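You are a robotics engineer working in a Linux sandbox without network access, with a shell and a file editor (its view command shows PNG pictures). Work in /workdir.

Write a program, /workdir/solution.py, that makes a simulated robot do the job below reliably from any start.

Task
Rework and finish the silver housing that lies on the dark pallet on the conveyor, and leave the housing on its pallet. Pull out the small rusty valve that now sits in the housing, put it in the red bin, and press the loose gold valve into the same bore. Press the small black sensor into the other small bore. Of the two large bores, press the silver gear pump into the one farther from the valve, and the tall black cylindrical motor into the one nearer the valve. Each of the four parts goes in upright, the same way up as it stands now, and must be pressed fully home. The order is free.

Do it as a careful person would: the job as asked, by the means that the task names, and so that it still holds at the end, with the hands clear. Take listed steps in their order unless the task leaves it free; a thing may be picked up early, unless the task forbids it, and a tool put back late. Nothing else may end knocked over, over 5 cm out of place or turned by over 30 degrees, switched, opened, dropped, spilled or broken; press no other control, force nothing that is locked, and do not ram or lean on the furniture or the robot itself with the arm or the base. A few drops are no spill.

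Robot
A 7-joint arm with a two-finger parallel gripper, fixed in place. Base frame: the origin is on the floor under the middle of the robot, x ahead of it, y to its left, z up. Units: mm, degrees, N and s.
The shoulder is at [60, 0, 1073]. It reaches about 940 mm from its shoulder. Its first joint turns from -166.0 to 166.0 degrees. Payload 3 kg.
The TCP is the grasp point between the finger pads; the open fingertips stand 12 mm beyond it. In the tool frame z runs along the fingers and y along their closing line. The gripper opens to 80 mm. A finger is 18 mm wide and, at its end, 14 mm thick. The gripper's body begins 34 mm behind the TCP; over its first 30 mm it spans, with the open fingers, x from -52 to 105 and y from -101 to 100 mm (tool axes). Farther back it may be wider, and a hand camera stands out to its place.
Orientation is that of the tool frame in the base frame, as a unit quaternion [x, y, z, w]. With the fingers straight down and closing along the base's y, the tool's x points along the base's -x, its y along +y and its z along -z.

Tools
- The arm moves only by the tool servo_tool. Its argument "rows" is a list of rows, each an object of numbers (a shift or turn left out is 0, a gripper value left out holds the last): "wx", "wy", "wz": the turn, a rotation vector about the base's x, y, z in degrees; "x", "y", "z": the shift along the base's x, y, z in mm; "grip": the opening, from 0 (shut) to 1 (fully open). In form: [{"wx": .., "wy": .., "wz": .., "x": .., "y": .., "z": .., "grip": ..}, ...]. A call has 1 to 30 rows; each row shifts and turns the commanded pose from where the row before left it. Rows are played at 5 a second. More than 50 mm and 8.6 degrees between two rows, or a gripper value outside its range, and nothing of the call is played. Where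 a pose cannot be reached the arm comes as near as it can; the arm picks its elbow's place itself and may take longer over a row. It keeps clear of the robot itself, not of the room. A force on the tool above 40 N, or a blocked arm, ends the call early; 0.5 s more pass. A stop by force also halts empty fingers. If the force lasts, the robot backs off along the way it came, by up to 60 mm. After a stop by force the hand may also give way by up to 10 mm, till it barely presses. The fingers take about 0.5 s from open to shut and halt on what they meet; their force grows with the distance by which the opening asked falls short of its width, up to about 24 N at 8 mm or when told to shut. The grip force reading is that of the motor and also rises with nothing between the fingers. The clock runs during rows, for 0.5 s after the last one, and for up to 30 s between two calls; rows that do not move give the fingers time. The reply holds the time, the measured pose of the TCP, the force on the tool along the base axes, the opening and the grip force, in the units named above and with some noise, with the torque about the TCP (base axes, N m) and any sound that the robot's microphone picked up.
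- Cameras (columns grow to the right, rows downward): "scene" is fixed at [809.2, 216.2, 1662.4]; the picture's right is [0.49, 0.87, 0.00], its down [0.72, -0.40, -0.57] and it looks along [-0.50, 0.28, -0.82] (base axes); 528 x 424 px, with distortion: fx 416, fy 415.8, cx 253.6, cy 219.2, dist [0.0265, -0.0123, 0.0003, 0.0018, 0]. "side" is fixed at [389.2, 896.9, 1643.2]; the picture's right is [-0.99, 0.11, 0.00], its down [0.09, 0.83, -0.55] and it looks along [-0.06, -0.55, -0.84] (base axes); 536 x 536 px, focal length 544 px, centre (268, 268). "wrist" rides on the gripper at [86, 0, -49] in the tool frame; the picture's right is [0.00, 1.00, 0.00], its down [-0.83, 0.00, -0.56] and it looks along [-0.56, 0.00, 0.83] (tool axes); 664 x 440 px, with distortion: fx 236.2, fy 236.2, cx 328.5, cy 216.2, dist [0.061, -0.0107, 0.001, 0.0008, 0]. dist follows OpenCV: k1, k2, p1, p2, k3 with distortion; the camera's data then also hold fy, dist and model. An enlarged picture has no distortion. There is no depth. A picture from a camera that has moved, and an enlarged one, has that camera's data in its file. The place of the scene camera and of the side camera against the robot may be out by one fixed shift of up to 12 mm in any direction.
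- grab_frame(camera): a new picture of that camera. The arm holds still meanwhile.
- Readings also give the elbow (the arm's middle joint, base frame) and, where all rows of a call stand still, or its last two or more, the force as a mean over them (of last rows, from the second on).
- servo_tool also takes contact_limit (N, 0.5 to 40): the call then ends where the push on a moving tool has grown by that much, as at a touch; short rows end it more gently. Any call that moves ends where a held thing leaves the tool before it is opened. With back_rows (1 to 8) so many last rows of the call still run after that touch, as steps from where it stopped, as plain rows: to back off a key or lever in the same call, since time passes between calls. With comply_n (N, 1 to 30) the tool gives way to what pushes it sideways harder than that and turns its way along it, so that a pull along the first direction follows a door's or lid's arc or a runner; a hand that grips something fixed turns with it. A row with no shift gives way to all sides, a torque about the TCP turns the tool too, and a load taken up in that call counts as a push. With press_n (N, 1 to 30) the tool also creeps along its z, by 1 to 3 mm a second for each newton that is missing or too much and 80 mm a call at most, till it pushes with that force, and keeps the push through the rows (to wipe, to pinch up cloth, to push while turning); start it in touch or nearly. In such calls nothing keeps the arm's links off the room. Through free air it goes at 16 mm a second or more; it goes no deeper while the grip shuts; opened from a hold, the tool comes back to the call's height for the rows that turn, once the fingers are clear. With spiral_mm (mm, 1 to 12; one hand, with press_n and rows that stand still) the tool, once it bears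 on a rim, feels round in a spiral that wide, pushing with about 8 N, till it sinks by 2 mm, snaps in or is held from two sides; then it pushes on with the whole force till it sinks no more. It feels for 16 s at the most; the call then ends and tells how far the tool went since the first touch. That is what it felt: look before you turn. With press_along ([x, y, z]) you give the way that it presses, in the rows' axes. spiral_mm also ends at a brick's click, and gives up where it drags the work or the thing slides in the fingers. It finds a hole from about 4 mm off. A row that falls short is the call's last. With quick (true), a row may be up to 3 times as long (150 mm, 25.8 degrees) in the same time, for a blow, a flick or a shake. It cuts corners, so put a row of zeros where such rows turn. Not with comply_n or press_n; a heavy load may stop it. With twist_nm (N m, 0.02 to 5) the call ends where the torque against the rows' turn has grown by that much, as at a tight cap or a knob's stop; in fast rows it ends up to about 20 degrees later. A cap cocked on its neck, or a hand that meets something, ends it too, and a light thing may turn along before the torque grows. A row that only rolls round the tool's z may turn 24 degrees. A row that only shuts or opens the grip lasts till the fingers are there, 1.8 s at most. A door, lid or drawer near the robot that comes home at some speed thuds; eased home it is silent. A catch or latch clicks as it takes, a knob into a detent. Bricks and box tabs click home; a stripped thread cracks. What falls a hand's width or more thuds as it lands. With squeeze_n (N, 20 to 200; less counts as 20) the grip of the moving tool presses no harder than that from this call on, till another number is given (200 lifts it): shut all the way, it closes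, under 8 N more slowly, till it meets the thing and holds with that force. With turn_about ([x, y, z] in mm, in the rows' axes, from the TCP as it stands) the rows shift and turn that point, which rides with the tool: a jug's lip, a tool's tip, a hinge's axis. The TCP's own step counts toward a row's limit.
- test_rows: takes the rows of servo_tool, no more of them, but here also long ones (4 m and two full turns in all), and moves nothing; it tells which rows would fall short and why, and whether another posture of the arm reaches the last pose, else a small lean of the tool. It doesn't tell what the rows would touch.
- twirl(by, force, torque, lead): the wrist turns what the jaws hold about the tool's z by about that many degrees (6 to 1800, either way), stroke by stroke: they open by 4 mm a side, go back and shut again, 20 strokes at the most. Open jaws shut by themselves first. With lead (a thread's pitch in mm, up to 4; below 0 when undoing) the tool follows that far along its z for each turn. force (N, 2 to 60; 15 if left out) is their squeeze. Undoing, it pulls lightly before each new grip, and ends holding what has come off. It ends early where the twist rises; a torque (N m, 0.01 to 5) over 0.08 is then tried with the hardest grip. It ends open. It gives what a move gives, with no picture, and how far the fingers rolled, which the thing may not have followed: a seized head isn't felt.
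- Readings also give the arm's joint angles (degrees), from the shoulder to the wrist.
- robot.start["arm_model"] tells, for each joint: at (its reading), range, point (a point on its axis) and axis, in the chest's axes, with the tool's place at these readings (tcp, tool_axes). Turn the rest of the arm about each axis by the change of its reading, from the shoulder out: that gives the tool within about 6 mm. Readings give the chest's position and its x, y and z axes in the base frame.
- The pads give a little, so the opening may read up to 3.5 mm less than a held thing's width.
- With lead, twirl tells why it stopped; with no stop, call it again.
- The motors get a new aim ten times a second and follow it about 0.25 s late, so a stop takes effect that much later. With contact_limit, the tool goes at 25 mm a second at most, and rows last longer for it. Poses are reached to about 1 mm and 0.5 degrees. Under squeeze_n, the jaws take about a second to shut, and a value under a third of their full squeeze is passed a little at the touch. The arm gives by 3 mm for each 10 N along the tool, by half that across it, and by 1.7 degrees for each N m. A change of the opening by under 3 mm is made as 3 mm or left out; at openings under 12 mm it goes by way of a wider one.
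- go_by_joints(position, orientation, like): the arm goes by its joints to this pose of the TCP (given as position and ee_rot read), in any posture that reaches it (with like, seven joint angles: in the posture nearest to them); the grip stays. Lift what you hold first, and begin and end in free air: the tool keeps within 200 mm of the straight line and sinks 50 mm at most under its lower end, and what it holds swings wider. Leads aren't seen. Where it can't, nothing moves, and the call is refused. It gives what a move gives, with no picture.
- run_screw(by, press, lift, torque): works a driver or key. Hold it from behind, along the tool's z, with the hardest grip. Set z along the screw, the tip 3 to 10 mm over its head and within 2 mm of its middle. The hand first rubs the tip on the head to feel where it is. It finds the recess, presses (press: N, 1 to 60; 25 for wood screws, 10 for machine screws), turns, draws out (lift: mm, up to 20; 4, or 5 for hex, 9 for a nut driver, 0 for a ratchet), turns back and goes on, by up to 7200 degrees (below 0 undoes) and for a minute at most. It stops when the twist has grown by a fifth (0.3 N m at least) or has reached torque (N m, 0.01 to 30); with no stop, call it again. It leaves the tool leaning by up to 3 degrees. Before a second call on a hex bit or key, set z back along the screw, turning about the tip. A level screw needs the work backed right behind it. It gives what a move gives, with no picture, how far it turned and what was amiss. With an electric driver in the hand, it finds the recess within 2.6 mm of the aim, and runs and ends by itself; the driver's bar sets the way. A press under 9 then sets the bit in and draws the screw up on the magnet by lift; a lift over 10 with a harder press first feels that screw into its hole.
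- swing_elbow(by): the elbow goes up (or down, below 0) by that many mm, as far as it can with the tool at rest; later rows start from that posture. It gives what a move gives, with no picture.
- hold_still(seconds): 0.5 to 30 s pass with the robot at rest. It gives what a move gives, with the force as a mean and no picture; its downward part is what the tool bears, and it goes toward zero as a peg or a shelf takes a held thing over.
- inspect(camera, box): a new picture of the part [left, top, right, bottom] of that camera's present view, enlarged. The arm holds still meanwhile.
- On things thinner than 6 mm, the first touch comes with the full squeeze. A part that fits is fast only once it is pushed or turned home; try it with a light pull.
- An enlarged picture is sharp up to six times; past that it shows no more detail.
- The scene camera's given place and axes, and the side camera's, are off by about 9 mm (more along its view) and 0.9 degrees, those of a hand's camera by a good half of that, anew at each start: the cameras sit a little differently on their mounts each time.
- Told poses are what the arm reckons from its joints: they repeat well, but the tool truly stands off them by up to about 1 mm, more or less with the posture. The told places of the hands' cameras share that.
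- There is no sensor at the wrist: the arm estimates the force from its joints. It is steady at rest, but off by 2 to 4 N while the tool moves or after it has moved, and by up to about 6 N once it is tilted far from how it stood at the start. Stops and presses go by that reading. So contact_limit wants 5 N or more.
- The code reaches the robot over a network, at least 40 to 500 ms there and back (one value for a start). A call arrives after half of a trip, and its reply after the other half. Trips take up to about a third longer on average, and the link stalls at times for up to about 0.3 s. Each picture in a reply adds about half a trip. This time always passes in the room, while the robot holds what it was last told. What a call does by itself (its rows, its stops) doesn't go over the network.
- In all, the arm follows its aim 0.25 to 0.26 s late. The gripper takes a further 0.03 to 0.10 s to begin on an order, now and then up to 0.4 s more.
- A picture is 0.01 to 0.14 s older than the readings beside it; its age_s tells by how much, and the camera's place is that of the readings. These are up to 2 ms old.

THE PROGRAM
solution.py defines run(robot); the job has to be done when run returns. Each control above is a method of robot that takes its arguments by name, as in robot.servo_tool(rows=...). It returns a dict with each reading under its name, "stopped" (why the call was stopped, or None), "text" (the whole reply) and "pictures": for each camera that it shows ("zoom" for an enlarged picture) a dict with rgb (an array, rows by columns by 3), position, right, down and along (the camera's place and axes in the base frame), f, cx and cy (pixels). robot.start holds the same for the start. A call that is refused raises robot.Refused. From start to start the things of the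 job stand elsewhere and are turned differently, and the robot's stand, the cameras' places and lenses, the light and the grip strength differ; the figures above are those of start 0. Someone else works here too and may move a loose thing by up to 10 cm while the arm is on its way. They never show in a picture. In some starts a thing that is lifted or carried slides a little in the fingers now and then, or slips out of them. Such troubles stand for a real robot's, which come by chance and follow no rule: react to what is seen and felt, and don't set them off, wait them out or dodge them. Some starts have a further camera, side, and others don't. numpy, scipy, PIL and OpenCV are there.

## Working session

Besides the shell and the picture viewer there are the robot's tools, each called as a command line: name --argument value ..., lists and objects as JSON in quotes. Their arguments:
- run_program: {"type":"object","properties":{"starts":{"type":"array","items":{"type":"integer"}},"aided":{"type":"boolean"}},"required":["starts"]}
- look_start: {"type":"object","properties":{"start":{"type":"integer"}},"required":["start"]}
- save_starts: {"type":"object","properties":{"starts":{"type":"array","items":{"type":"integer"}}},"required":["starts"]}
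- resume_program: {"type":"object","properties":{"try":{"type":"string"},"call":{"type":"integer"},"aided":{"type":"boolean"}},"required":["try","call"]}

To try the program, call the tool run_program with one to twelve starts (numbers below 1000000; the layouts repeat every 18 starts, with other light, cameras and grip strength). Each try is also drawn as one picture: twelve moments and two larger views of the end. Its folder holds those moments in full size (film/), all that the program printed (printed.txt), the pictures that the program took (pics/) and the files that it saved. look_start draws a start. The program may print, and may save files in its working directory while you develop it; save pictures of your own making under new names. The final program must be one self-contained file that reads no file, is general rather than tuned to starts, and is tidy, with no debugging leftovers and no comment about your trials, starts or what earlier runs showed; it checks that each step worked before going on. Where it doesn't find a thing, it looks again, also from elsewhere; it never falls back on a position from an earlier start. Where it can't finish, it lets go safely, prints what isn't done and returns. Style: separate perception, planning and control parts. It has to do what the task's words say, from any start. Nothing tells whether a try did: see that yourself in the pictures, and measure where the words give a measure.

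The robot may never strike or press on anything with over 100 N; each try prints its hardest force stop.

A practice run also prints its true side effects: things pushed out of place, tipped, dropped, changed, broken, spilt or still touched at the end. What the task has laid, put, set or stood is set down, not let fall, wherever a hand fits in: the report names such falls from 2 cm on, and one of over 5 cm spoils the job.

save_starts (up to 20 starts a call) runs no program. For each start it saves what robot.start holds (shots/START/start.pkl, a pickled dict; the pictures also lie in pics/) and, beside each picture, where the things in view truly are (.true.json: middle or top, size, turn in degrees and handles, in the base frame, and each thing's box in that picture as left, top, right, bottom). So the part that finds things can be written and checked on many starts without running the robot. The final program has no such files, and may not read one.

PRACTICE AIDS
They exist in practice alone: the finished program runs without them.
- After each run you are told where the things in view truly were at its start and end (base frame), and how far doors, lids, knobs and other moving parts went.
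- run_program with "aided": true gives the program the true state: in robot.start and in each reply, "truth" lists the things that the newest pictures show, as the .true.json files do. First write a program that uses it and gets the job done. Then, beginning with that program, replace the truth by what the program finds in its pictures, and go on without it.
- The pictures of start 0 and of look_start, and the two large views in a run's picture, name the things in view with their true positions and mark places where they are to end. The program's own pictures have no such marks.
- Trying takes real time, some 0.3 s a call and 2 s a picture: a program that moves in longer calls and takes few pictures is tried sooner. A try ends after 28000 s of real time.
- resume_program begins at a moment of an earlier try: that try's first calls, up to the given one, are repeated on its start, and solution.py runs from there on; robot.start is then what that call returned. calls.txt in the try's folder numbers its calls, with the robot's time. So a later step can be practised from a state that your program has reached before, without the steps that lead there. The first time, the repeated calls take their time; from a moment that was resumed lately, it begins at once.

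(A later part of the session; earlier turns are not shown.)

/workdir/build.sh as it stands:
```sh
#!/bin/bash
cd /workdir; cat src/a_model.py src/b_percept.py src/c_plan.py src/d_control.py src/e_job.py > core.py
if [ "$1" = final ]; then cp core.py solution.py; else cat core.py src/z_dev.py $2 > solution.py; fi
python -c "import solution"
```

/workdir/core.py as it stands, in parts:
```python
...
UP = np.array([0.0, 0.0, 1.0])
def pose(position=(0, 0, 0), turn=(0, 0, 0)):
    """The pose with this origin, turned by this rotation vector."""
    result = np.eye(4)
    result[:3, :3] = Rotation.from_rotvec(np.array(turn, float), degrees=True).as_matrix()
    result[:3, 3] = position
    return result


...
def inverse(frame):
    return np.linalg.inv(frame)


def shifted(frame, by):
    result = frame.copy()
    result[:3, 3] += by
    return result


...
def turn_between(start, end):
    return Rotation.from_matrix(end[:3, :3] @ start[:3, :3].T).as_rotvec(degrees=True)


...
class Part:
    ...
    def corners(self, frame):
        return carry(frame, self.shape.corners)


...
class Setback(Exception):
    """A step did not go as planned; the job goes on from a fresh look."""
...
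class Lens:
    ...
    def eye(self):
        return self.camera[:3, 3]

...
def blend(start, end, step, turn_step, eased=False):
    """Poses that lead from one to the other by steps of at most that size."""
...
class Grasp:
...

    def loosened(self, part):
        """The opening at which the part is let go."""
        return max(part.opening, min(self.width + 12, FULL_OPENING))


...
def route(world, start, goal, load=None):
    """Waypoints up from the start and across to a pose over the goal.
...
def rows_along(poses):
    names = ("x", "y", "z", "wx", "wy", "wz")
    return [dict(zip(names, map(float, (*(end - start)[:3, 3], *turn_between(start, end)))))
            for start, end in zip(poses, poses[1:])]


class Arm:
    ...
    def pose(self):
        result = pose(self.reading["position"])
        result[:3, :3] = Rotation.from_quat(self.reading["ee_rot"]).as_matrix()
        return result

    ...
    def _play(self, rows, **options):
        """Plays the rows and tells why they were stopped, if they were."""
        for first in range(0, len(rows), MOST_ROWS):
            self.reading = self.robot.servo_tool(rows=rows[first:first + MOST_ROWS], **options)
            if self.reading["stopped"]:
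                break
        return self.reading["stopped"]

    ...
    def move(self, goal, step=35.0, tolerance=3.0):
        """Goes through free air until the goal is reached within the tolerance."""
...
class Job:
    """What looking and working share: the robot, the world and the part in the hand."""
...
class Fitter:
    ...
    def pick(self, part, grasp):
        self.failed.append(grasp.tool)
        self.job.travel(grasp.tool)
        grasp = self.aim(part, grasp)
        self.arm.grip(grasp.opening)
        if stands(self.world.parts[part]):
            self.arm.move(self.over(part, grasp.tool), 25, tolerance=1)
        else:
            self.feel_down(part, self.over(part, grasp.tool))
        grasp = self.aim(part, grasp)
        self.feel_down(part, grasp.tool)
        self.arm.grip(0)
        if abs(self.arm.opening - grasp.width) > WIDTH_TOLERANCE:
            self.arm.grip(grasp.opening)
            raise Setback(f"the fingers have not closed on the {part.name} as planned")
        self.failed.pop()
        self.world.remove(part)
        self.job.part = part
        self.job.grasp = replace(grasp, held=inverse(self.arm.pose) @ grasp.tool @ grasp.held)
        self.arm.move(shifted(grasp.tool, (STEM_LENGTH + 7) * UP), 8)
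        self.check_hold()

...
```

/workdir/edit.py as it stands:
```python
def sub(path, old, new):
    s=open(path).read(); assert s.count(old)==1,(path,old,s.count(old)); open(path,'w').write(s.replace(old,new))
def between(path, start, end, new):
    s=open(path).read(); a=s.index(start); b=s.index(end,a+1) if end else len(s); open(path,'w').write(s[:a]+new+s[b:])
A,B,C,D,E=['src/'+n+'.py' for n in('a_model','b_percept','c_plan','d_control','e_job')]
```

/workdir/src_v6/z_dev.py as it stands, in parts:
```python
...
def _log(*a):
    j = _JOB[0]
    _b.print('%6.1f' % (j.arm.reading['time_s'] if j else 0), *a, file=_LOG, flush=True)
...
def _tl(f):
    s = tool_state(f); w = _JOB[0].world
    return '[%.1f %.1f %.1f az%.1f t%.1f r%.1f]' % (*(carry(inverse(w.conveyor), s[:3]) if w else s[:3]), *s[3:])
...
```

```bash
cd /workdir; cat > /tmp/x.py <<'E'
from edit import *
sub(C,'''    def loosened(self, part):''','''    def made_at(self, tool):
        """The grasp as it turns out with the tool here: the fingers centre and square the part."""
        miss = inverse(tool) @ self.tool
        play = pose(miss[:3, 3] * (1, 0, 1), turn_between(np.eye(4), miss) * (0, 1, 0))
        return replace(self, tool=tool, held=play @ self.held)

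    def loosened(self, part):''')
sub(E,'''        self.job.part = part
        self.job.grasp = replace(grasp, held=inverse(self.arm.pose) @ grasp.tool @ grasp.held)
''','''        self.job.part, self.job.grasp = part, grasp.made_at(self.arm.pose)
''')
E
PYTHONPATH=. python /tmp/x.py
cat > x_inj1.py <<'E'


# practice only: opens the fingers once, at a random point of one part's carry
_plain_travel = Job.travel
def _travel(self, goal):
    part = self.part
    rng = np.random.default_rng(int(self.cameras.first['scene']['rgb'].sum()))
    which = _DROP[int(rng.integers(len(_DROP)))]
    if part is None or self.__dict__.get('_dropped') or part.name != which:
        return _plain_travel(self, goal)
    self._dropped = True; arm = self.arm
    legs = route(self.world, arm.pose, goal, part.corners(self.grasp.held))
    rows = rows_along([arm.pose, *blend(arm.pose, legs[0], 22, 7.5, eased=True), *blend(legs[0], legs[-1], 22, 7.5, eased=True)])[:30]
    k = int(rng.integers(0, max(len(rows) - 2, 1))); rows[k]['grip'] = min(1, (part.width + 8) / 80)
    arm._play(rows[:k + 3]); _log('INJECTED', part.name, _tl(arm.pose))
    arm.move(shifted(arm.pose, 40 * UP))
    raise Setback('injected drop of the ' + part.name)
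Job.travel = _travel
_DROP = ('rusty valve', 'gold valve', 'sensor', 'gear pump', 'motor', 'gear pump', 'motor')
E
./build.sh dev x_inj1.py; awk 'length>100' core.py
```

```text
(no output)
```

run_program --starts '[262,263,264,265,266,267,268,269,270,271,272,273]' --aided true

```text
start 262: the program ran to its end; ended at 566 s after 361 calls; force stops 0; side effects: none; picture: runs/032_start262/film.png
truly, at the start (base frame, mm): rusty valve with a torn seal middle [307.0, 508.0, 919.0], turned -45.0 degrees; red reject bin middle [459.0, 391.0, 849.0], turned 64.0 degrees; non-return valve middle [414.0, 583.0, 897.0], turned -45.0 degrees; valve bore of housing four four one six top [307.0, 508.0, 898.0], turned -45.0 degrees; clutch sensor middle [267.0, 441.0, 902.0], turned 115.0 degrees; sensor bore of housing four four one six top [264.0, 547.0, 898.0], turned -45.0 degrees; gear pump middle [166.0, 562.0, 917.0], turned -45.0 degrees; pump bore of housing four four one six top [262.0, 608.0, 898.0], turned -45.0 degrees; pump motor middle [302.0, 698.0, 939.0], turned -45.0 degrees; motor bore of housing four four one six top [327.0, 561.0, 898.0], turned -45.0 degrees; valve-fitted housing middle [290.0, 573.0, 901.0], turned -45.0 degrees; workpiece pallet middle [290.0, 573.0, 874.0], turned -45.0 degrees; hanging air screwdriver four middle [604.0, 443.0, 1352.0], slid to -0.0 (shut 0.0, open 200.0)
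truly, at the end (base frame, mm): rusty valve with a torn seal middle [492.0, 375.0, 835.0], turned -60.0 degrees; red reject bin middle [459.0, 391.0, 849.0], turned 64.0 degrees; non-return valve middle [308.0, 507.0, 919.0], turned -45.0 degrees; valve bore of housing four four one six top [307.0, 508.0, 898.0], turned -45.0 degrees; clutch sensor middle [264.0, 547.0, 924.0], turned 116.0 degrees; sensor bore of housing four four one six top [265.0, 547.0, 898.0], turned -45.0 degrees; gear pump middle [262.0, 609.0, 939.0], turned -29.0 degrees; pump bore of housing four four one six top [262.0, 608.0, 898.0], turned -45.0 degrees; pump motor middle [329.0, 563.0, 961.0], turned -45.0 degrees; motor bore of housing four four one six top [327.0, 561.0, 898.0], turned -45.0 degrees; hanging air screwdriver four middle [604.0, 443.0, 1352.0], slid to -0.0 (shut 0.0, open 200.0); valve-fitted housing middle [290.0, 573.0, 901.0], turned -45.0 degrees; workpiece pallet middle [290.0, 573.0, 874.0], turned -45.0 degrees; raw casting middle [809.0, 455.0, 1018.0], turned -45.0 degrees; parts crate middle [850.0, 497.0, 1127.0], turned -45.0 degrees
truly, parts that move: hanging air screwdriver four slides from 0 (shut) to 200 (open) mm: -0 at the start, -0 to -0 on the way, -0 at the end
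Setback: injected drop of the sensor
The housing is finished.

start 263: the program ran to its end; ended at 807 s after 501 calls; force stops 0; side effects: valve u3 was not pressed home; picture: runs/032_start263/film.png
truly, at the start (base frame, mm): rusty valve with a torn seal middle [448.0, 508.0, 919.0], turned -45.0 degrees; red reject bin middle [629.0, 375.0, 849.0], turned -45.0 degrees; non-return valve middle [555.0, 584.0, 897.0], turned -45.0 degrees; valve bore of housing four four one six top [448.0, 508.0, 898.0], turned -45.0 degrees; clutch sensor middle [383.0, 485.0, 902.0], turned -161.0 degrees; sensor bore of housing four four one six top [406.0, 547.0, 898.0], turned -45.0 degrees; gear pump middle [307.0, 562.0, 917.0], turned -45.0 degrees; pump bore of housing four four one six top [403.0, 608.0, 898.0], turned -45.0 degrees; pump motor middle [443.0, 698.0, 939.0], turned -45.0 degrees; motor bore of housing four four one six top [469.0, 561.0, 898.0], turned -45.0 degrees; hanging air screwdriver four middle [745.0, 443.0, 1352.0], slid to -0.0 (shut 0.0, open 200.0)
truly, at the end (base frame, mm): rusty valve with a torn seal middle [606.0, 348.0, 835.0], turned -49.0 degrees; red reject bin middle [635.0, 367.0, 849.0], turned -51.0 degrees; non-return valve middle [622.0, 448.0, 819.0], turned 134.0 degrees; valve bore of housing four four one six top [448.0, 508.0, 898.0], turned -45.0 degrees; clutch sensor middle [405.0, 548.0, 924.0], turned -162.0 degrees; sensor bore of housing four four one six top [406.0, 548.0, 898.0], turned -45.0 degrees; gear pump middle [404.0, 608.0, 939.0], turned -30.0 degrees; pump bore of housing four four one six top [403.0, 608.0, 898.0], turned -45.0 degrees; pump motor middle [470.0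, 562.0, 961.0], turned -45.0 degrees; motor bore of housing four four one six top [469.0, 561.0, 898.0], turned -45.0 degrees; hanging air screwdriver four middle [745.0, 443.0, 1352.0], slid to -0.0 (shut 0.0, open 200.0); valve-fitted housing middle [431.0, 573.0, 901.0], turned -45.0 degrees; workpiece pallet middle [431.0, 573.0, 874.0], turned -45.0 degrees; parts crate middle [991.0, 497.0, 1127.0], turned -45.0 degrees
truly, parts that move: hanging air screwdriver four slides from 0 (shut) to 200 (open) mm: -0 at the start, -0 to -0 on the way, -0 at the end
Setback: injected drop of the gold valve
Setback: the hand has no room to take the gold valve
Setback: the hand has no room to take the gold valve
Setback: the hand has no room to take the gold valve
Setback: the hand has no room to take the gold valve
Not done: gold valve

start 264: the program ran to its end; ended at 836 s after 489 calls; force stops 0; side effects: none; picture: runs/032_start264/film.png
truly, at the start (base frame, mm): rusty valve with a torn seal middle [377.0, 508.0, 919.0], turned -45.0 degrees; red reject bin middle [603.0, 322.0, 849.0], turned -37.0 degrees; non-return valve middle [484.0, 584.0, 897.0], turned -45.0 degrees; valve bore of housing four four one six top [377.0, 508.0, 898.0], turned -45.0 degrees; clutch sensor middle [431.0, 638.0, 902.0], turned 166.0 degrees; sensor bore of housing four four one six top [335.0, 547.0, 898.0], turned -45.0 degrees; gear pump middle [237.0, 562.0, 917.0], turned -45.0 degrees; pump bore of housing four four one six top [332.0, 608.0, 898.0], turned -45.0 degrees; pump motor middle [372.0, 698.0, 939.0], turned -45.0 degrees; motor bore of housing four four one six top [398.0, 561.0, 898.0], turned -45.0 degrees
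truly, at the end (base frame, mm): rusty valve with a torn seal middle [559.0, 267.0, 823.0], turned -106.0 degrees; red reject bin middle [602.0, 321.0, 849.0], turned -37.0 degrees; non-return valve middle [378.0, 508.0, 919.0], turned -45.0 degrees; valve bore of housing four four one six top [377.0, 508.0, 898.0], turned -45.0 degrees; clutch sensor middle [335.0, 547.0, 924.0], turned 166.0 degrees; sensor bore of housing four four one six top [335.0, 548.0, 898.0], turned -45.0 degrees; gear pump middle [332.0, 609.0, 939.0], turned -30.0 degrees; pump bore of housing four four one six top [332.0, 608.0, 898.0], turned -45.0 degrees; pump motor middle [400.0, 563.0, 961.0], turned -45.0 degrees; motor bore of housing four four one six top [398.0, 561.0, 898.0], turned -45.0 degrees; hanging air screwdriver four middle [674.0, 443.0, 1352.0], slid to -0.0 (shut 0.0, open 200.0); parts crate middle [921.0, 497.0, 1127.0], turned -45.0 degrees; valve-fitted housing middle [360.0, 573.0, 901.0], turned -45.0 degrees; workpiece pallet middle [360.0, 573.0, 874.0], turned -45.0 degrees
truly, parts that move: hanging air screwdriver four slides from 0 (shut) to 200 (open) mm: -0 at the start, -0 to -0 on the way, -0 at the end
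Setback: injected drop of the rusty valve
Setback: the fingers have not closed on the rusty valve as planned
The housing is finished.

start 265: the program ran to its end; ended at 574 s after 359 calls; force stops 0; side effects: none; picture: runs/032_start265/film.png
truly, at the start (base frame, mm): rusty valve with a torn seal middle [378.0, 578.0, 919.0], turned -45.0 degrees; red reject bin middle [590.0, 413.0, 849.0], turned 16.0 degrees; non-return valve middle [484.0, 654.0, 897.0], turned -45.0 degrees; valve bore of housing four four one six top [378.0, 578.0, 898.0], turned -45.0 degrees; clutch sensor middle [438.0, 723.0, 902.0], turned -47.0 degrees; sensor bore of housing four four one six top [335.0, 618.0, 898.0], turned -45.0 degrees; gear pump middle [237.0, 633.0, 917.0], turned -45.0 degrees; pump bore of housing four four one six top [332.0, 679.0, 898.0], turned -45.0 degrees; pump motor middle [373.0, 769.0, 939.0], turned -45.0 degrees; motor bore of housing four four one six top [398.0, 631.0, 898.0], turned -45.0 degrees; valve-fitted housing middle [361.0, 643.0, 901.0], turned -45.0 degrees; workpiece pallet middle [361.0, 643.0, 874.0], turned -45.0 degrees
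truly, at the end (base frame, mm): rusty valve with a torn seal middle [600.0, 381.0, 835.0], turned -45.0 degrees; red reject bin middle [590.0, 413.0, 849.0], turned 16.0 degrees; non-return valve middle [378.0, 579.0, 919.0], turned -45.0 degrees; valve bore of housing four four one six top [378.0, 579.0, 898.0], turned -45.0 degrees; clutch sensor middle [335.0, 617.0, 924.0], turned -46.0 degrees; sensor bore of housing four four one six top [335.0, 618.0, 898.0], turned -45.0 degrees; gear pump middle [332.0, 681.0, 939.0], turned -30.0 degrees; pump bore of housing four four one six top [332.0, 679.0, 898.0], turned -45.0 degrees; pump motor middle [401.0, 633.0, 961.0], turned -45.0 degrees; motor bore of housing four four one six top [398.0, 632.0, 898.0], turned -45.0 degrees; hanging air screwdriver four middle [675.0, 513.0, 1352.0], slid to -0.0 (shut 0.0, open 200.0); valve-fitted housing middle [361.0, 644.0, 901.0], turned -45.0 degrees; workpiece pallet middle [361.0, 643.0, 874.0], turned -45.0 degrees; parts crate middle [921.0, 567.0, 1127.0], turned -45.0 degrees
truly, parts that move: hanging air screwdriver four slides from 0 (shut) to 200 (open) mm: -0 at the start, -0 to -0 on the way, -0 at the end; grease nozzle slides from 0 (shut) to 160 (open) mm: -0 at the start, -0 to -0 on the way, -0 at the end
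Setback: injected drop of the sensor
The housing is finished.

start 266: the program ran to its end; ended at 727 s after 456 calls; force stops 0; side effects: none; picture: runs/032_start266/film.png
truly, at the start (base frame, mm): rusty valve with a torn seal middle [342.0, 543.0, 919.0], turned -45.0 degrees; red reject bin middle [585.0, 314.0, 849.0], turned -129.0 degrees; non-return valve middle [449.0, 619.0, 897.0], turned -45.0 degrees; valve bore of housing four four one six top [342.0, 543.0, 898.0], turned -45.0 degrees; clutch sensor middle [418.0, 647.0, 902.0], turned -31.0 degrees; sensor bore of housing four four one six top [300.0, 583.0, 898.0], turned -45.0 degrees; gear pump middle [202.0, 598.0, 917.0], turned -45.0 degrees; pump bore of housing four four one six top [297.0, 643.0, 898.0], turned -45.0 degrees; pump motor middle [337.0, 733.0, 939.0], turned -45.0 degrees; motor bore of housing four four one six top [363.0, 596.0, 898.0], turned -45.0 degrees; valve-fitted housing middle [325.0, 608.0, 901.0], turned -45.0 degrees; workpiece pallet middle [325.0, 608.0, 874.0], turned -45.0 degrees
truly, at the end (base frame, mm): rusty valve with a torn seal middle [595.0, 337.0, 823.0], turned 122.0 degrees; red reject bin middle [598.0, 307.0, 849.0], turned -131.0 degrees; non-return valve middle [343.0, 543.0, 919.0], turned -46.0 degrees; valve bore of housing four four one six top [342.0, 543.0, 898.0], turned -45.0 degrees; clutch sensor middle [299.0, 583.0, 924.0], turned -32.0 degrees; sensor bore of housing four four one six top [300.0, 583.0, 898.0], turned -45.0 degrees; gear pump middle [297.0, 644.0, 939.0], turned -30.0 degrees; pump bore of housing four four one six top [297.0, 644.0, 898.0], turned -45.0 degrees; pump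 motor middle [364.0, 598.0, 961.0], turned -45.0 degrees; motor bore of housing four four one six top [363.0, 596.0, 898.0], turned -45.0 degrees; hanging air screwdriver four middle [639.0, 478.0, 1352.0], slid to -0.0 (shut 0.0, open 200.0); raw casting middle [844.0, 491.0, 1018.0], turned -45.0 degrees; parts crate middle [886.0, 532.0, 1127.0], turned -45.0 degrees; valve-fitted housing middle [325.0, 608.0, 901.0], turned -45.0 degrees
truly, parts that move: hanging air screwdriver four slides from 0 (shut) to 200 (open) mm: -0 at the start, -0 to -0 on the way, -0 at the end; grease nozzle slides from 0 (shut) to 160 (open) mm: -0 at the start, -0 to -0 on the way, -0 at the end
Setback: a move was stopped: stopped in row 8: the held thing left the tool; the commanded pose is now the measured one
Setback: injected drop of the gold valve
The housing is finished.

start 267: the program ran to its end; ended at 599 s after 356 calls; force stops 0; side effects: none; picture: runs/032_start267/film.png
truly, at the start (base frame, mm): rusty valve with a torn seal middle [377.0, 579.0, 919.0], turned -45.0 degrees; red reject bin middle [524.0, 477.0, 849.0], turned -158.0 degrees; non-return valve middle [484.0, 654.0, 897.0], turned -45.0 degrees; valve bore of housing four four one six top [377.0, 579.0, 898.0], turned -45.0 degrees; clutch sensor middle [328.0, 511.0, 902.0], turned 128.0 degrees; sensor bore of housing four four one six top [335.0, 618.0, 898.0], turned -45.0 degrees; gear pump middle [237.0, 633.0, 917.0], turned -45.0 degrees; pump bore of housing four four one six top [332.0, 679.0, 898.0], turned -45.0 degrees; pump motor middle [372.0, 769.0, 939.0], turned -45.0 degrees; motor bore of housing four four one six top [398.0, 632.0, 898.0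], turned -45.0 degrees
truly, at the end (base frame, mm): rusty valve with a torn seal middle [497.0, 504.0, 835.0], turned -45.0 degrees; red reject bin middle [524.0, 477.0, 849.0], turned -158.0 degrees; non-return valve middle [378.0, 579.0, 919.0], turned -45.0 degrees; valve bore of housing four four one six top [377.0, 579.0, 898.0], turned -45.0 degrees; clutch sensor middle [335.0, 620.0, 924.0], turned 128.0 degrees; sensor bore of housing four four one six top [335.0, 618.0, 898.0], turned -45.0 degrees; gear pump middle [332.0, 680.0, 939.0], turned -30.0 degrees; pump bore of housing four four one six top [332.0, 679.0, 898.0], turned -45.0 degrees; pump motor middle [399.0, 634.0, 961.0], turned -45.0 degrees; motor bore of housing four four one six top [398.0, 632.0, 898.0], turned -45.0 degrees; hanging air screwdriver four middle [674.0, 514.0, 1352.0], slid to -0.0 (shut 0.0, open 200.0); valve-fitted housing middle [360.0, 644.0, 901.0], turned -45.0 degrees; workpiece pallet middle [360.0, 644.0, 874.0], turned -45.0 degrees; parts crate middle [921.0, 568.0, 1127.0], turned -45.0 degrees
truly, parts that move: hanging air screwdriver four slides from 0 (shut) to 200 (open) mm: -0 at the start, -0 to -0 on the way, -0 at the end; grease nozzle slides from 0 (shut) to 160 (open) mm: -0 at the start, -0 to -0 on the way, -0 at the end
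Setback: injected drop of the gear pump
The housing is finished.

start 268: the program ran to its end; ended at 516 s after 357 calls; force stops 0; side effects: none; picture: runs/032_start268/film.png
truly, at the start (base frame, mm): rusty valve with a torn seal middle [342.0, 402.0, 919.0], turned -45.0 degrees; red reject bin middle [650.0, 173.0, 849.0], turned -143.0 degrees; non-return valve middle [449.0, 477.0, 897.0], turned -45.0 degrees; valve bore of housing four four one six top [342.0, 402.0, 898.0], turned -45.0 degrees; clutch sensor middle [402.0, 541.0, 902.0], turned 165.0 degrees; sensor bore of housing four four one six top [300.0, 441.0, 898.0], turned -45.0 degrees; gear pump middle [202.0, 456.0, 917.0], turned -45.0 degrees; pump bore of housing four four one six top [297.0, 502.0, 898.0], turned -45.0 degrees; pump motor middle [337.0, 592.0, 939.0], turned -45.0 degrees; motor bore of housing four four one six top [363.0, 455.0, 898.0], turned -45.0 degrees
truly, at the end (base frame, mm): rusty valve with a torn seal middle [640.0, 210.0, 835.0], turned -30.0 degrees; red reject bin middle [650.0, 173.0, 849.0], turned -143.0 degrees; non-return valve middle [342.0, 402.0, 919.0], turned -45.0 degrees; valve bore of housing four four one six top [342.0, 402.0, 898.0], turned -45.0 degrees; clutch sensor middle [301.0, 441.0, 924.0], turned 165.0 degrees; sensor bore of housing four four one six top [300.0, 441.0, 898.0], turned -45.0 degrees; gear pump middle [297.0, 502.0, 939.0], turned -30.0 degrees; pump bore of housing four four one six top [297.0, 502.0, 898.0], turned -45.0 degrees; pump motor middle [366.0, 457.0, 961.0], turned -45.0 degrees; motor bore of housing four four one six top [363.0, 455.0, 898.0], turned -45.0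 degrees; parts crate middle [886.0, 391.0, 1127.0], turned -45.0 degrees
Setback: injected drop of the motor
The housing is finished.

start 269: the program ran to its end; ended at 563 s after 375 calls; force stops 0; side effects: none; picture: runs/032_start269/film.png
truly, at the start (base frame, mm): rusty valve with a torn seal middle [448.0, 508.0, 919.0], turned -45.0 degrees; red reject bin middle [622.0, 397.0, 849.0], turned -119.0 degrees; non-return valve middle [555.0, 583.0, 897.0], turned -45.0 degrees; valve bore of housing four four one six top [448.0, 508.0, 898.0], turned -45.0 degrees; clutch sensor middle [488.0, 649.0, 902.0], turned -59.0 degrees; sensor bore of housing four four one six top [406.0, 547.0, 898.0], turned -45.0 degrees; gear pump middle [308.0, 562.0, 917.0], turned -45.0 degrees; pump bore of housing four four one six top [403.0, 608.0, 898.0], turned -45.0 degrees; pump motor middle [443.0, 698.0, 939.0], turned -45.0 degrees; motor bore of housing four four one six top [469.0, 561.0, 898.0], turned -45.0 degrees; hanging air screwdriver four middle [745.0, 443.0, 1352.0], slid to -0.0 (shut 0.0, open 200.0); valve-fitted housing middle [431.0, 573.0, 901.0], turned -45.0 degrees; workpiece pallet middle [431.0, 573.0, 874.0], turned -45.0 degrees
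truly, at the end (base frame, mm): rusty valve with a torn seal middle [591.0, 415.0, 835.0], turned -60.0 degrees; red reject bin middle [622.0, 397.0, 849.0], turned -119.0 degrees; non-return valve middle [450.0, 508.0, 919.0], turned -45.0 degrees; valve bore of housing four four one six top [448.0, 508.0, 898.0], turned -45.0 degrees; clutch sensor middle [406.0, 548.0, 924.0], turned 1.0 degrees; sensor bore of housing four four one six top [406.0, 547.0, 898.0], turned -45.0 degrees; gear pump middle [403.0, 609.0, 939.0], turned -30.0 degrees; pump bore of housing four four one six top [403.0, 608.0, 898.0], turned -45.0 degrees; pump motor middle [471.0, 563.0, 961.0], turned -45.0 degrees; motor bore of housing four four one six top [469.0, 561.0, 898.0], turned -45.0 degrees; hanging air screwdriver four middle [745.0, 443.0, 1352.0], slid to -0.0 (shut 0.0, open 200.0); valve-fitted housing middle [432.0, 573.0, 901.0], turned -45.0 degrees; workpiece pallet middle [431.0, 573.0, 874.0], turned -45.0 degrees; parts crate middle [992.0, 497.0, 1127.0], turned -45.0 degrees
truly, parts that move: hanging air screwdriver four slides from 0 (shut) to 200 (open) mm: -0 at the start, -0 to -0 on the way, -0 at the end
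Setback: injected drop of the sensor
The housing is finished.

start 270: the program ran to its end; ended at 632 s after 413 calls; force stops 0; side effects: none; picture: runs/032_start270/film.png
truly, at the start (base frame, mm): rusty valve with a torn seal middle [378.0, 508.0, 919.0], turned -45.0 degrees; red reject bin middle [580.0, 379.0, 849.0], turned -148.0 degrees; non-return valve middle [484.0, 583.0, 897.0], turned -45.0 degrees; valve bore of housing four four one six top [378.0, 508.0, 898.0], turned -45.0 degrees; clutch sensor middle [418.0, 641.0, 902.0], turned 67.0 degrees; sensor bore of housing four four one six top [335.0, 547.0, 898.0], turned -45.0 degrees; gear pump middle [237.0, 562.0, 917.0], turned -45.0 degrees; pump bore of housing four four one six top [332.0, 608.0, 898.0], turned -45.0 degrees; pump motor middle [373.0, 698.0, 939.0], turned -45.0 degrees; motor bore of housing four four one six top [398.0, 561.0, 898.0], turned -45.0 degrees; valve-fitted housing middle [361.0, 573.0, 901.0], turned -45.0 degrees; workpiece pallet middle [361.0, 573.0, 874.0], turned -45.0 degrees
truly, at the end (base frame, mm): rusty valve with a torn seal middle [561.0, 409.0, 835.0], turned -30.0 degrees; red reject bin middle [580.0, 379.0, 849.0], turned -148.0 degrees; non-return valve middle [378.0, 506.0, 919.0], turned -44.0 degrees; valve bore of housing four four one six top [378.0, 508.0, 898.0], turned -45.0 degrees; clutch sensor middle [335.0, 547.0, 924.0], turned 67.0 degrees; sensor bore of housing four four one six top [335.0, 547.0, 898.0], turned -45.0 degrees; gear pump middle [331.0, 610.0, 939.0], turned -28.0 degrees; pump bore of housing four four one six top [332.0, 608.0, 898.0], turned -45.0 degrees; pump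 motor middle [399.0, 564.0, 961.0], turned -44.0 degrees; motor bore of housing four four one six top [398.0, 561.0, 898.0], turned -45.0 degrees; hanging air screwdriver four middle [675.0, 443.0, 1352.0], slid to -0.0 (shut 0.0, open 200.0); valve-fitted housing middle [361.0, 573.0, 901.0], turned -45.0 degrees; raw casting middle [879.0, 455.0, 1018.0], turned -45.0 degrees; workpiece pallet middle [361.0, 573.0, 874.0], turned -45.0 degrees; parts crate middle [921.0, 497.0, 1127.0], turned -45.0 degrees
truly, parts that move: hanging air screwdriver four slides from 0 (shut) to 200 (open) mm: -0 at the start, -0 to -0 on the way, -0 at the end
Setback: a move was stopped: stopped in row 7: the held thing left the tool; the commanded pose is now the measured one
Setback: injected drop of the gear pump
The housing is finished.

start 271: the program ran to its end; ended at 561 s after 347 calls; force stops 0; side effects: none; picture: runs/032_start271/film.png
truly, at the start (base frame, mm): rusty valve with a torn seal middle [377.0, 579.0, 919.0], turned -45.0 degrees; red reject bin middle [615.0, 388.0, 849.0], turned -133.0 degrees; non-return valve middle [484.0, 654.0, 897.0], turned -45.0 degrees; valve bore of housing four four one six top [377.0, 579.0, 898.0], turned -45.0 degrees; clutch sensor middle [292.0, 551.0, 902.0], turned 119.0 degrees; sensor bore of housing four four one six top [335.0, 618.0, 898.0], turned -45.0 degrees; gear pump middle [237.0, 633.0, 917.0], turned -45.0 degrees; pump bore of housing four four one six top [332.0, 679.0, 898.0], turned -45.0 degrees; pump motor middle [372.0, 769.0, 939.0], turned -45.0 degrees; motor bore of housing four four one six top [398.0, 632.0, 898.0], turned -45.0 degrees; hanging air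 screwdriver four middle [674.0, 514.0, 1352.0], slid to -0.0 (shut 0.0, open 200.0); valve-fitted housing middle [360.0, 644.0, 901.0], turned -45.0 degrees; workpiece pallet middle [360.0, 644.0, 874.0], turned -45.0 degrees
truly, at the end (base frame, mm): rusty valve with a torn seal middle [589.0, 412.0, 835.0], turned -75.0 degrees; red reject bin middle [615.0, 388.0, 849.0], turned -133.0 degrees; non-return valve middle [378.0, 579.0, 919.0], turned -44.0 degrees; valve bore of housing four four one six top [377.0, 579.0, 898.0], turned -45.0 degrees; clutch sensor middle [335.0, 618.0, 924.0], turned 119.0 degrees; sensor bore of housing four four one six top [335.0, 618.0, 898.0], turned -45.0 degrees; gear pump middle [332.0, 680.0, 939.0], turned -30.0 degrees; pump bore of housing four four one six top [332.0, 679.0, 898.0], turned -45.0 degrees; pump motor middle [399.0, 634.0, 961.0], turned -45.0 degrees; motor bore of housing four four one six top [398.0, 632.0, 898.0], turned -45.0 degrees; hanging air screwdriver four middle [674.0, 514.0, 1352.0], slid to -0.0 (shut 0.0, open 200.0); raw casting middle [879.0, 526.0, 1018.0], turned -45.0 degrees; parts crate middle [921.0, 568.0, 1127.0], turned -45.0 degrees; valve-fitted housing middle [360.0, 644.0, 901.0], turned -45.0 degrees; workpiece pallet middle [360.0, 644.0, 874.0], turned -45.0 degrees; raw casting middle [948.0, 595.0, 1070.0], turned -45.0 degrees
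truly, parts that move: hanging air screwdriver four slides from 0 (shut) to 200 (open) mm: -0 at the start, -0 to -0 on the way, -0 at the end
Setback: injected drop of the sensor
The housing is finished.

start 272: the program ran to its end; ended at 636 s after 380 calls; force stops 0; side effects: none; picture: runs/032_start272/film.png
truly, at the start (base frame, mm): rusty valve with a torn seal middle [413.0, 473.0, 919.0], turned -45.0 degrees; red reject bin middle [682.0, 251.0, 849.0], turned 61.0 degrees; non-return valve middle [520.0, 548.0, 897.0], turned -45.0 degrees; valve bore of housing four four one six top [413.0, 473.0, 898.0], turned -45.0 degrees; clutch sensor middle [483.0, 608.0, 902.0], turned 169.0 degrees; sensor bore of housing four four one six top [370.0, 512.0, 898.0], turned -45.0 degrees; gear pump middle [272.0, 527.0, 917.0], turned -45.0 degrees; pump bore of housing four four one six top [367.0, 573.0, 898.0], turned -45.0 degrees; pump motor middle [408.0, 663.0, 939.0], turned -45.0 degrees; motor bore of housing four four one six top [433.0, 526.0, 898.0], turned -45.0 degrees; valve-fitted housing middle [396.0, 538.0, 901.0], turned -45.0 degrees; workpiece pallet middle [396.0, 538.0, 874.0], turned -45.0 degrees
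truly, at the end (base frame, mm): rusty valve with a torn seal middle [714.0, 234.0, 835.0], turned -60.0 degrees; red reject bin middle [682.0, 251.0, 849.0], turned 61.0 degrees; non-return valve middle [414.0, 472.0, 919.0], turned -45.0 degrees; valve bore of housing four four one six top [413.0, 473.0, 898.0], turned -45.0 degrees; clutch sensor middle [371.0, 513.0, 924.0], turned 169.0 degrees; sensor bore of housing four four one six top [370.0, 513.0, 898.0], turned -45.0 degrees; gear pump middle [369.0, 574.0, 939.0], turned 179.0 degrees; pump bore of housing four four one six top [368.0, 573.0, 898.0], turned -45.0 degrees; pump motor middle [436.0, 528.0, 961.0], turned -45.0 degrees; motor bore of housing four four one six top [433.0, 526.0, 898.0], turned -45.0 degrees; hanging air screwdriver four middle [710.0, 408.0, 1352.0], slid to -0.0 (shut 0.0, open 200.0); raw casting middle [915.0, 420.0, 1018.0], turned -45.0 degrees; parts crate middle [956.0, 462.0, 1127.0], turned -45.0 degrees; raw casting middle [983.0, 489.0, 1070.0], turned -45.0 degrees
truly, parts that move: hanging air screwdriver four slides from 0 (shut) to 200 (open) mm: -0 at the start, -0 to -0 on the way, -0 at the end; hanging air screwdriver three slides from 0 (shut) to 200 (open) mm: -0 at the start, -0 to -0 on the way, -0 at the end
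Setback: injected drop of the gear pump
The housing is finished.

start 273: the program ran to its end; ended at 538 s after 357 calls; force stops 0; side effects: none; picture: runs/032_start273/film.png
truly, at the start (base frame, mm): rusty valve with a torn seal middle [236.0, 508.0, 919.0], turned -45.0 degrees; red reject bin middle [459.0, 386.0, 849.0], turned 43.0 degrees; non-return valve middle [343.0, 583.0, 897.0], turned -45.0 degrees; valve bore of housing four four one six top [236.0, 508.0, 898.0], turned -45.0 degrees; clutch sensor middle [271.0, 656.0, 902.0], turned 125.0 degrees; sensor bore of housing four four one six top [194.0, 547.0, 898.0], turned -45.0 degrees; gear pump middle [95.0, 562.0, 917.0], turned -45.0 degrees; pump bore of housing four four one six top [191.0, 608.0, 898.0], turned -45.0 degrees; pump motor middle [231.0, 698.0, 939.0], turned -45.0 degrees; motor bore of housing four four one six top [256.0, 561.0, 898.0], turned -45.0 degrees; valve-fitted housing middle [219.0, 573.0, 901.0], turned -45.0 degrees; workpiece pallet middle [219.0, 573.0, 874.0], turned -45.0 degrees
truly, at the end (base frame, mm): rusty valve with a torn seal middle [483.0, 360.0, 835.0], turned -75.0 degrees; red reject bin middle [459.0, 386.0, 849.0], turned 43.0 degrees; non-return valve middle [236.0, 509.0, 919.0], turned -45.0 degrees; valve bore of housing four four one six top [236.0, 508.0, 898.0], turned -45.0 degrees; clutch sensor middle [194.0, 548.0, 924.0], turned 126.0 degrees; sensor bore of housing four four one six top [194.0, 548.0, 898.0], turned -45.0 degrees; gear pump middle [191.0, 609.0, 939.0], turned -30.0 degrees; pump bore of housing four four one six top [191.0, 608.0, 898.0], turned -45.0 degrees; pump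 motor middle [259.0, 563.0, 961.0], turned -45.0 degrees; motor bore of housing four four one six top [257.0, 561.0, 898.0], turned -45.0 degrees; hanging air screwdriver four middle [533.0, 443.0, 1352.0], slid to -0.0 (shut 0.0, open 200.0); valve-fitted housing middle [219.0, 573.0, 901.0], turned -45.0 degrees; workpiece pallet middle [219.0, 573.0, 874.0], turned -45.0 degrees; parts crate middle [779.0, 497.0, 1127.0], turned -45.0 degrees
truly, parts that move: hanging air screwdriver four slides from 0 (shut) to 200 (open) mm: -0 at the start, -0 to -0 on the way, -0 at the end
Setback: injected drop of the motor
The housing is finished.
```

```bash
cd /workdir; for s in 263 266 264; do echo == $s; grep -n "MAKE_ROOM\|PRINT\|move cost\|NEXT\|!!\|INJECTED\|sight_fallen\|  bin " runs/032_start$s/log.txt | cut -c1-165 | head -34; done
```

```text
== 263
9:  41.4   bin 0.78 (279.9 1.3 -66.0|y90 l0.0) #1
15:  75.6 NEXT rusty valve cpu0.5
20:  87.3 move cost 0.9 True 20 35 [58.0 -34.1 64.0 az134.7 t-0.0 r0.0] [279.9 -33.6 -19.3 az134.7 t-0.0 r0.0] cpu0.2
26: 102.1 move cost 0.6 True 20 35 [58.0 -33.7 98.5 az134.8 t0.1 r-0.2] [279.8 -33.7 -19.2 az134.8 t0.1 r-0.2] cpu0.1
28: 107.0   bin 0.65 (279.9 -0.9 -64.8|y90 l0.0) #11
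37: 152.4 NEXT gold valve cpu0.2
38: 152.4 move cost 0.2 True 20 35 [79.6 92.8 42.5 az194.9 t-0.0 r0.0] [58.0 -34.3 64.0 az194.9 t0.0 r-0.0] cpu0.0
44: 165.1 move cost 0.1 True 20 35 [79.1 95.6 77.3 az194.8 t-0.1 r-0.2] [58.1 -34.2 64.6 az194.8 t0.0 r-0.0] cpu0.0
45: 168.2 INJECTED gold valve [59.4 -21.6 112.0 az194.7 t0.3 r-0.0]
46: 169.1 PRINT Setback: injected drop of the gold valve
52: 180.4   bin 0.74 (288.9 -0.0 -64.8|y84 l0.0) #23
61: 236.0   sight_fallen gold valve 0.54 (219.4 28.1 -64.6|y9 l78.2) moved -1.0 err [ 1.5 -0.  -2.9] tilt 84 #32 cpu9.5
62: 236.0 NEXT gold valve cpu0.0
63: 236.0 MAKE_ROOM gold valve False cpu10.5
64: 236.0 PRINT Setback: the hand has no room to take the gold valve
70: 269.5   bin 0.76 (288.9 0.1 -64.8|y84 l0.0) #37
71: 291.5 NEXT sensor cpu0.2
72: 291.5 move cost 0.4 True 21 40 [28.3 -95.7 42.5 az288.6 t-0.0 r0.0] [-0.2 -36.4 64.0 az288.6 t-0.0 r0.0] cpu0.0
78: 305.0 move cost 0.2 True 21 40 [28.3 -95.9 77.0 az288.4 t-0.1 r-0.4] [-0.4 -36.3 64.3 az288.4 t0.0 r0.0] cpu0.0
92: 352.9   bin 0.76 (289.1 0.0 -64.8|y84 l0.0) #48
93: 374.9 NEXT gold valve cpu0.0
94: 374.9 MAKE_ROOM gold valve False cpu10.8
95: 374.9 PRINT Setback: the hand has no room to take the gold valve
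101: 396.8   bin 0.75 (289.1 0.2 -64.8|y84 l0.0) #53
102: 419.5 NEXT gear pump cpu0.1
103: 419.5 move cost 0.2 True 60 74 [-80.1 -95.1 56.5 az224.7 t-0.0 r0.0] [-45.3 4.9 78.0 az239.7 t-0.0 r-0.0] cpu0.0
109: 436.2 move cost 0.2 True 60 74 [-80.1 -95.1 91.6 az224.4 t-0.0 r-0.1] [-45.3 4.8 78.2 az239.4 t-0.0 r-0.0] cpu0.0
122: 498.6   sight_fallen gold valve 0.58 (219.8 27.6 -62.9|y152 l79.4) moved -1.0 err [ 1.3 -0.4 -1.6] tilt 84 #63 cpu9.7
125: 519.3   bin 0.76 (289.0 -0.1 -64.8|y84 l0.0) #66
126: 542.1 NEXT gold valve cpu0.0
127: 542.1 MAKE_ROOM gold valve False cpu10.6
128: 542.1 PRINT Setback: the hand has no room to take the gold valve
134: 563.9   bin 0.77 (289.2 0.1 -64.8|y84 l0.0) #71
135: 586.6 NEXT motor cpu0.1
== 266
10:  46.5   bin 0.86 (391.9 -22.5 -66.0|y6 l0.0) #1
16:  83.7 NEXT rusty valve cpu0.5
21:  96.5 move cost 0.8 True 20 35 [58.1 -34.2 64.0 az194.7 t-0.0 r0.0] [357.1 -25.7 -19.6 az224.7 t-0.0 r0.0] cpu0.2
27: 109.5 move cost 0.7 True 20 35 [58.6 -33.3 99.0 az194.8 t0.1 r-0.0] [357.2 -25.6 -19.3 az224.8 t0.1 r-0.0] cpu0.1
28: 113.1   !! [133.1 -31.0 112.1 az202.1 t0.0 r-0.4] ['heard: thud', 'stopped in row 8: the held thing left the tool; the commanded pose is now the measured one']
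29: 113.1 PRINT Setback: a move was stopped: stopped in row 8: the held thing left the tool; the commanded pose is now the measured one
36: 125.9   bin 0.80 (396.1 -22.1 -65.1|y6 l0.0) #14
45: 188.0   sight_fallen rusty valve 0.60 (310.8 -45.7 -59.6|y86 l83.8) moved -1.0 err [-0.2 -1.  -0.5] tilt 84 #23 cpu9.8
46: 188.0 NEXT rusty valve cpu0.0
47: 188.0 move cost 23.4 True 20 39 [268.5 -32.8 -45.5 az134.8 t-0.0 r10.0] [392.7 -30.0 -34.6 az226.1 t-2.6 r11.8] cpu3.8
48: 188.0 MAKE_ROOM rusty valve False cpu28.0
56: 263.6 move cost 13.1 True 20 39 [268.7 -33.4 -11.3 az134.8 t0.2 r9.9] [392.3 -29.7 -24.0 az224.8 t0.2 r9.9] cpu0.1
59: 271.5   bin 0.69 (407.0 -18.4 -65.1|y4 l0.0) #30
60: 271.5 move cost 7.3 True 20 39 [392.6 -30.1 55.4 az224.8 t0.0 r10.0] [383.7 -27.5 -38.1 az224.8 t0.0 r10.0] cpu0.1
71: 318.3 NEXT gold valve cpu0.2
72: 318.3 move cost 0.5 True 20 35 [79.3 93.4 42.3 az314.8 t-0.0 r0.0] [57.7 -34.3 64.0 az314.8 t-0.0 r0.0] cpu0.0
78: 336.4 move cost 0.3 True 20 35 [79.4 94.8 77.5 az314.8 t-0.1 r-0.1] [57.3 -34.3 63.4 az314.8 t-0.1 r0.0] cpu0.0
79: 339.5 INJECTED gold valve [61.4 -8.1 111.1 az315.0 t-0.0 r0.1]
80: 340.5 PRINT Setback: injected drop of the gold valve
86: 354.8   bin 0.84 (406.0 -18.9 -65.1|y4 l0.0) #44
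95: 416.2   sight_fallen gold valve 0.78 (72.8 49.1 22.0|y120 l0.1) moved -1.0 err [ 0.7 -0.6  0.3] tilt 0 #53 cpu8.9
96: 416.2 NEXT gold valve cpu0.2
97: 416.2 move cost 0.2 True 20 35 [72.8 49.1 64.0 az254.4 t-0.0 r0.0] [57.9 -34.0 64.0 az254.4 t-0.0 r0.0] cpu0.0
103: 435.4 move cost 0.1 True 20 35 [72.5 48.6 99.1 az254.2 t-0.2 r-0.0] [57.9 -34.0 63.9 az254.2 t-0.2 r0.0] cpu0.0
117: 490.8 NEXT sensor cpu0.2
118: 490.8 move cost 0.6 True 21 40 [37.6 91.5 42.3 az328.0 t-0.0 r0.0] [-0.2 -36.4 64.0 az328.0 t-0.0 r-0.0] cpu0.0
124: 510.7 move cost 0.3 True 21 40 [37.2 92.6 77.3 az328.0 t0.1 r0.0] [-0.4 -36.4 63.6 az328.0 t0.1 r-0.0] cpu0.0
138: 570.0 NEXT gear pump cpu0.1
139: 570.0 move cost 0.2 True 60 74 [-80.1 -95.5 56.3 az224.7 t-0.0 r0.0] [-45.2 4.8 78.0 az239.7 t-0.0 r-0.0] cpu0.0
145: 588.2 move cost 0.2 True 60 74 [-79.1 -95.3 91.0 az224.8 t0.2 r-0.4] [-45.2 4.7 78.5 az239.8 t0.0 r-0.0] cpu0.0
159: 647.6 NEXT motor cpu0.1
160: 647.6 move cost 0.6 True 60 76 [-79.7 93.8 100.7 az224.5 t-10.0 r0.0] [34.8 18.0 122.4 az224.5 t-10.0 r0.0] cpu0.1
166: 665.9 move cost 0.0 True 60 76 [-79.8 94.5 134.8 az224.2 t-9.9 r0.1] [34.8 17.9 122.6 az224.2 t-9.9 r0.0] cpu0.0
180: 726.8 PRINT The housing is finished.
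== 264
10:  47.5   bin 0.79 (349.2 -6.2 -66.0|y98 l0.0) #1
16:  84.6 NEXT rusty valve cpu0.7
21:  98.2 move cost 1.5 True 20 35 [58.0 -34.1 65.4 az315.1 t-10.0 r0.0] [339.0 -42.8 -19.2 az315.1 t-10.0 r0.0] cpu0.4
28: 115.2 move cost 0.7 True 20 35 [58.2 -34.4 100.7 az315.3 t-10.0 r-0.2] [339.4 -42.7 -19.1 az315.3 t-10.0 r-0.2] cpu0.0
29: 120.0   !! [209.0 -38.9 113.3 az315.3 t-10.1 r-0.2] ['heard: thud']
30: 120.0 INJECTED rusty valve [209.0 -38.9 113.3 az315.3 t-10.1 r-0.2]
31: 121.0 PRINT Setback: injected drop of the rusty valve
38: 135.5   bin 0.77 (348.9 -6.1 -66.1|y98 l0.0) #15
47: 194.6   sight_fallen rusty valve 0.61 (148.8 -21.2 -60.2|y140 l82.9) moved -1.0 err [-0.6 -0.2 -0.2] tilt 84 #24 cpu9.2
48: 194.6 NEXT rusty valve cpu0.0
49: 194.6 move cost 30.9 True 20 45 [170.0 15.9 -44.4 az347.5 t-7.0 r10.0] [355.6 -8.5 -25.8 az318.4 t-2.2 r7.4] cpu3.1
50: 194.6 MAKE_ROOM rusty valve False cpu23.3
56: 269.4 PRINT Setback: the fingers have not closed on the rusty valve as planned
64: 302.8   sight_fallen rusty valve 0.54 (167.9 -23.7 -61.4|y-169 l80.0) moved -1.0 err [-0.8 -0.6 -0.2] tilt 84 #33 cpu10.5
65: 316.7   bin 0.78 (349.2 -6.2 -66.1|y98 l0.0) #34
66: 341.9 NEXT rusty valve cpu0.0
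67: 341.9 move cost 45.8 True 14 51 [162.9 -9.2 -43.8 az282.6 t-20.0 r-10.0] [360.2 -50.4 -10.6 az330.6 t-13.7 r-16.5] cpu2.0
68: 341.9 MAKE_ROOM rusty valve False cpu16.3
76: 393.4 move cost 16.0 True 14 51 [163.0 -8.3 -8.7 az283.0 t-20.0 r-10.2] [357.3 -8.1 -9.1 az148.0 t-20.0 r-10.2] cpu0.2
78: 403.1 move cost 14.4 True 14 51 [357.5 -8.1 58.1 az148.0 t-20.2 r-10.1] [357.1 -8.2 -11.2 az148.0 t-20.2 r-10.1] cpu0.1
80: 404.6 move cost 14.4 True 14 51 [357.4 -8.2 53.1 az148.0 t-20.2 r-10.1] [357.1 -8.3 -10.4 az148.0 t-20.2 r-10.1] cpu0.1
82: 406.1   bin 0.56 (349.4 -6.9 -66.1|y98 l0.0) #42
87: 433.1   sight_fallen rusty valve 0.14 (418.7 -5.9 -34.3|y41 l115.2) moved -1.0 err [77.4 17.3  9.9] tilt 84 #45 cpu10.2
93: 458.4   bin 0.77 (349.2 -6.9 -66.1|y98 l0.0) #50
102: 518.5   sight_fallen rusty valve 0.59 (336.9 -83.4 -55.8|y98 l83.2) moved -1.0 err [-0.4 -0.7  0.2] tilt 84 #59 cpu10.0
103: 518.5 NEXT gold valve cpu0.2
104: 518.5 move cost 0.2 True 20 35 [79.9 94.7 41.7 az195.3 t-0.0 r0.0] [58.0 -34.1 64.0 az195.3 t-0.0 r-0.0] cpu0.0
110: 546.9 move cost 0.1 True 20 35 [79.7 94.5 76.9 az195.3 t-0.0 r0.0] [58.4 -33.3 63.4 az195.3 t-0.0 r-0.0] cpu0.0
124: 601.3 NEXT sensor cpu0.1
125: 601.3 move cost 1.9 True 21 40 [3.9 96.0 44.0 az345.5 t-20.0 r0.0] [-0.2 -35.8 66.4 az345.5 t-20.0 r-0.0] cpu0.0
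131: 620.3 move cost 0.4 True 21 40 [3.7 95.4 79.4 az345.8 t-19.8 r-0.2] [-0.3 -35.8 66.1 az345.8 t-19.8 r-0.0] cpu0.0
145: 684.3 NEXT gear pump cpu0.1
146: 684.3 move cost 0.2 True 60 74 [-79.9 -94.9 55.7 az225.0 t-0.0 r0.0] [-45.1 5.1 78.0 az240.0 t-0.0 r-0.0] cpu0.0
152: 704.7 move cost 0.2 True 60 74 [-80.4 -95.3 90.7 az225.0 t0.1 r-0.1] [-45.2 5.6 78.0 az240.0 t-0.2 r-0.0] cpu0.0
```

```bash
cd /workdir; grep -l "no longer" runs/*/printed.txt | tr '\n' ' '; echo; cat x_moved.py; grep -h "no longer" runs/0[12]*/printed.txt | sort | uniq -c
```

```text
runs/016_start20/printed.txt runs/016_start23/printed.txt runs/019_start23/printed.txt runs/019_start35/printed.txt runs/022_start124/printed.txt runs/022_start125/printed.txt runs/022_start126/printed.txt runs/022_start127/printed.txt runs/022_start128/printed.txt runs/022_start129/printed.txt runs/023_start201/printed.txt runs/024_start201/printed.txt runs/030_start243/printed.txt runs/030_start245/printed.txt runs/030_start246/printed.txt 


# practice only: stands a part off the pallet before the job begins, and falsifies beliefs during it
_plain_run = _run
def _seed(robot): return int(robot.start['pictures']['scene']['rgb'].sum())
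_STATE = dict(armed=False)
def _scenario(robot):
    rng = np.random.default_rng(_seed(robot)); _STATE['rng'] = rng
    job = Job(robot); scout = Scout(job); fitter = Fitter(job, scout); home = job.arm.pose
    fitter.empty_hand(); scout.take_stock(); world = job.world
    part = (VALVE, SENSOR, VALVE, SENSOR, PUMP)[rng.integers(5)]
    tray = rng.random() < .5 or part is PUMP
    side = -np.sign(world.way_to_bin())
    spots = block((side * 185, side * 200), (-40, 0), (-TRAY_DEPTH,)) if tray else block((-80, -40, 0, 40, 80), (-146,), (0,))
    def targets(world, part, frame):
        return [Target(place, 0) for spot in carry(world.conveyor, spots) for place in spun(part, upright(spot, yaw_of(frame)), spot)]
    try:
        frame = world.parts[part]
        fitter.pick(part, fitter.choose(moves(world, part, grasps(part, frame), targets(world, part, frame))).grasp)
        fitter.set_down(fitter.bring_over(targets).frame)
        _log('RELOCATED', part.name, _loc(world.parts[part]))
    except Setback as e:
        _log('relocation failed', e)
    fitter.empty_hand(); job.travel(home); job.arm.move(home, tolerance=1)
    _STATE.update(armed=True, done={part})
    _plain_run(robot)
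_run = _scenario
_plain_work = Fitter.work_on
def _work(self, part):
    world, rng = self.world, _STATE['rng']
    if _STATE['armed'] and part not in _STATE['done']:
        _STATE['done'].add(part)
        if part is OLD_VALVE:
            way = world.way_to_bin()
            by = 80 * np.sign(way) * (1 if abs(way) < 350 else -1)
            world.bin = shifted(world.bin, by * world.conveyor[:3, 0]); _log('FALSIFIED bin', by)
        else:
            frame = world.parts[part]
            spots = [t.frame for t in standing_targets(world, part, frame, 0) if 20 < gap(t.frame, frame) < 100]
            if spots:
                world.parts[part] = spots[rng.integers(len(spots))]; _log('FALSIFIED', part.name, _loc(frame), _loc(world.parts[part]))
    return _plain_work(self, part)
Fitter.work_on = _work
      6 Setback: the gear pump is no longer where it was
      4 Setback: the gold valve is no longer where it was
     15 Setback: the motor is no longer where it was
     23 Setback: the sensor is no longer where it was
```

```bash
cd /workdir; cp -r src src_v7; ./build.sh dev x_moved.py
```

```text
(no output)
```

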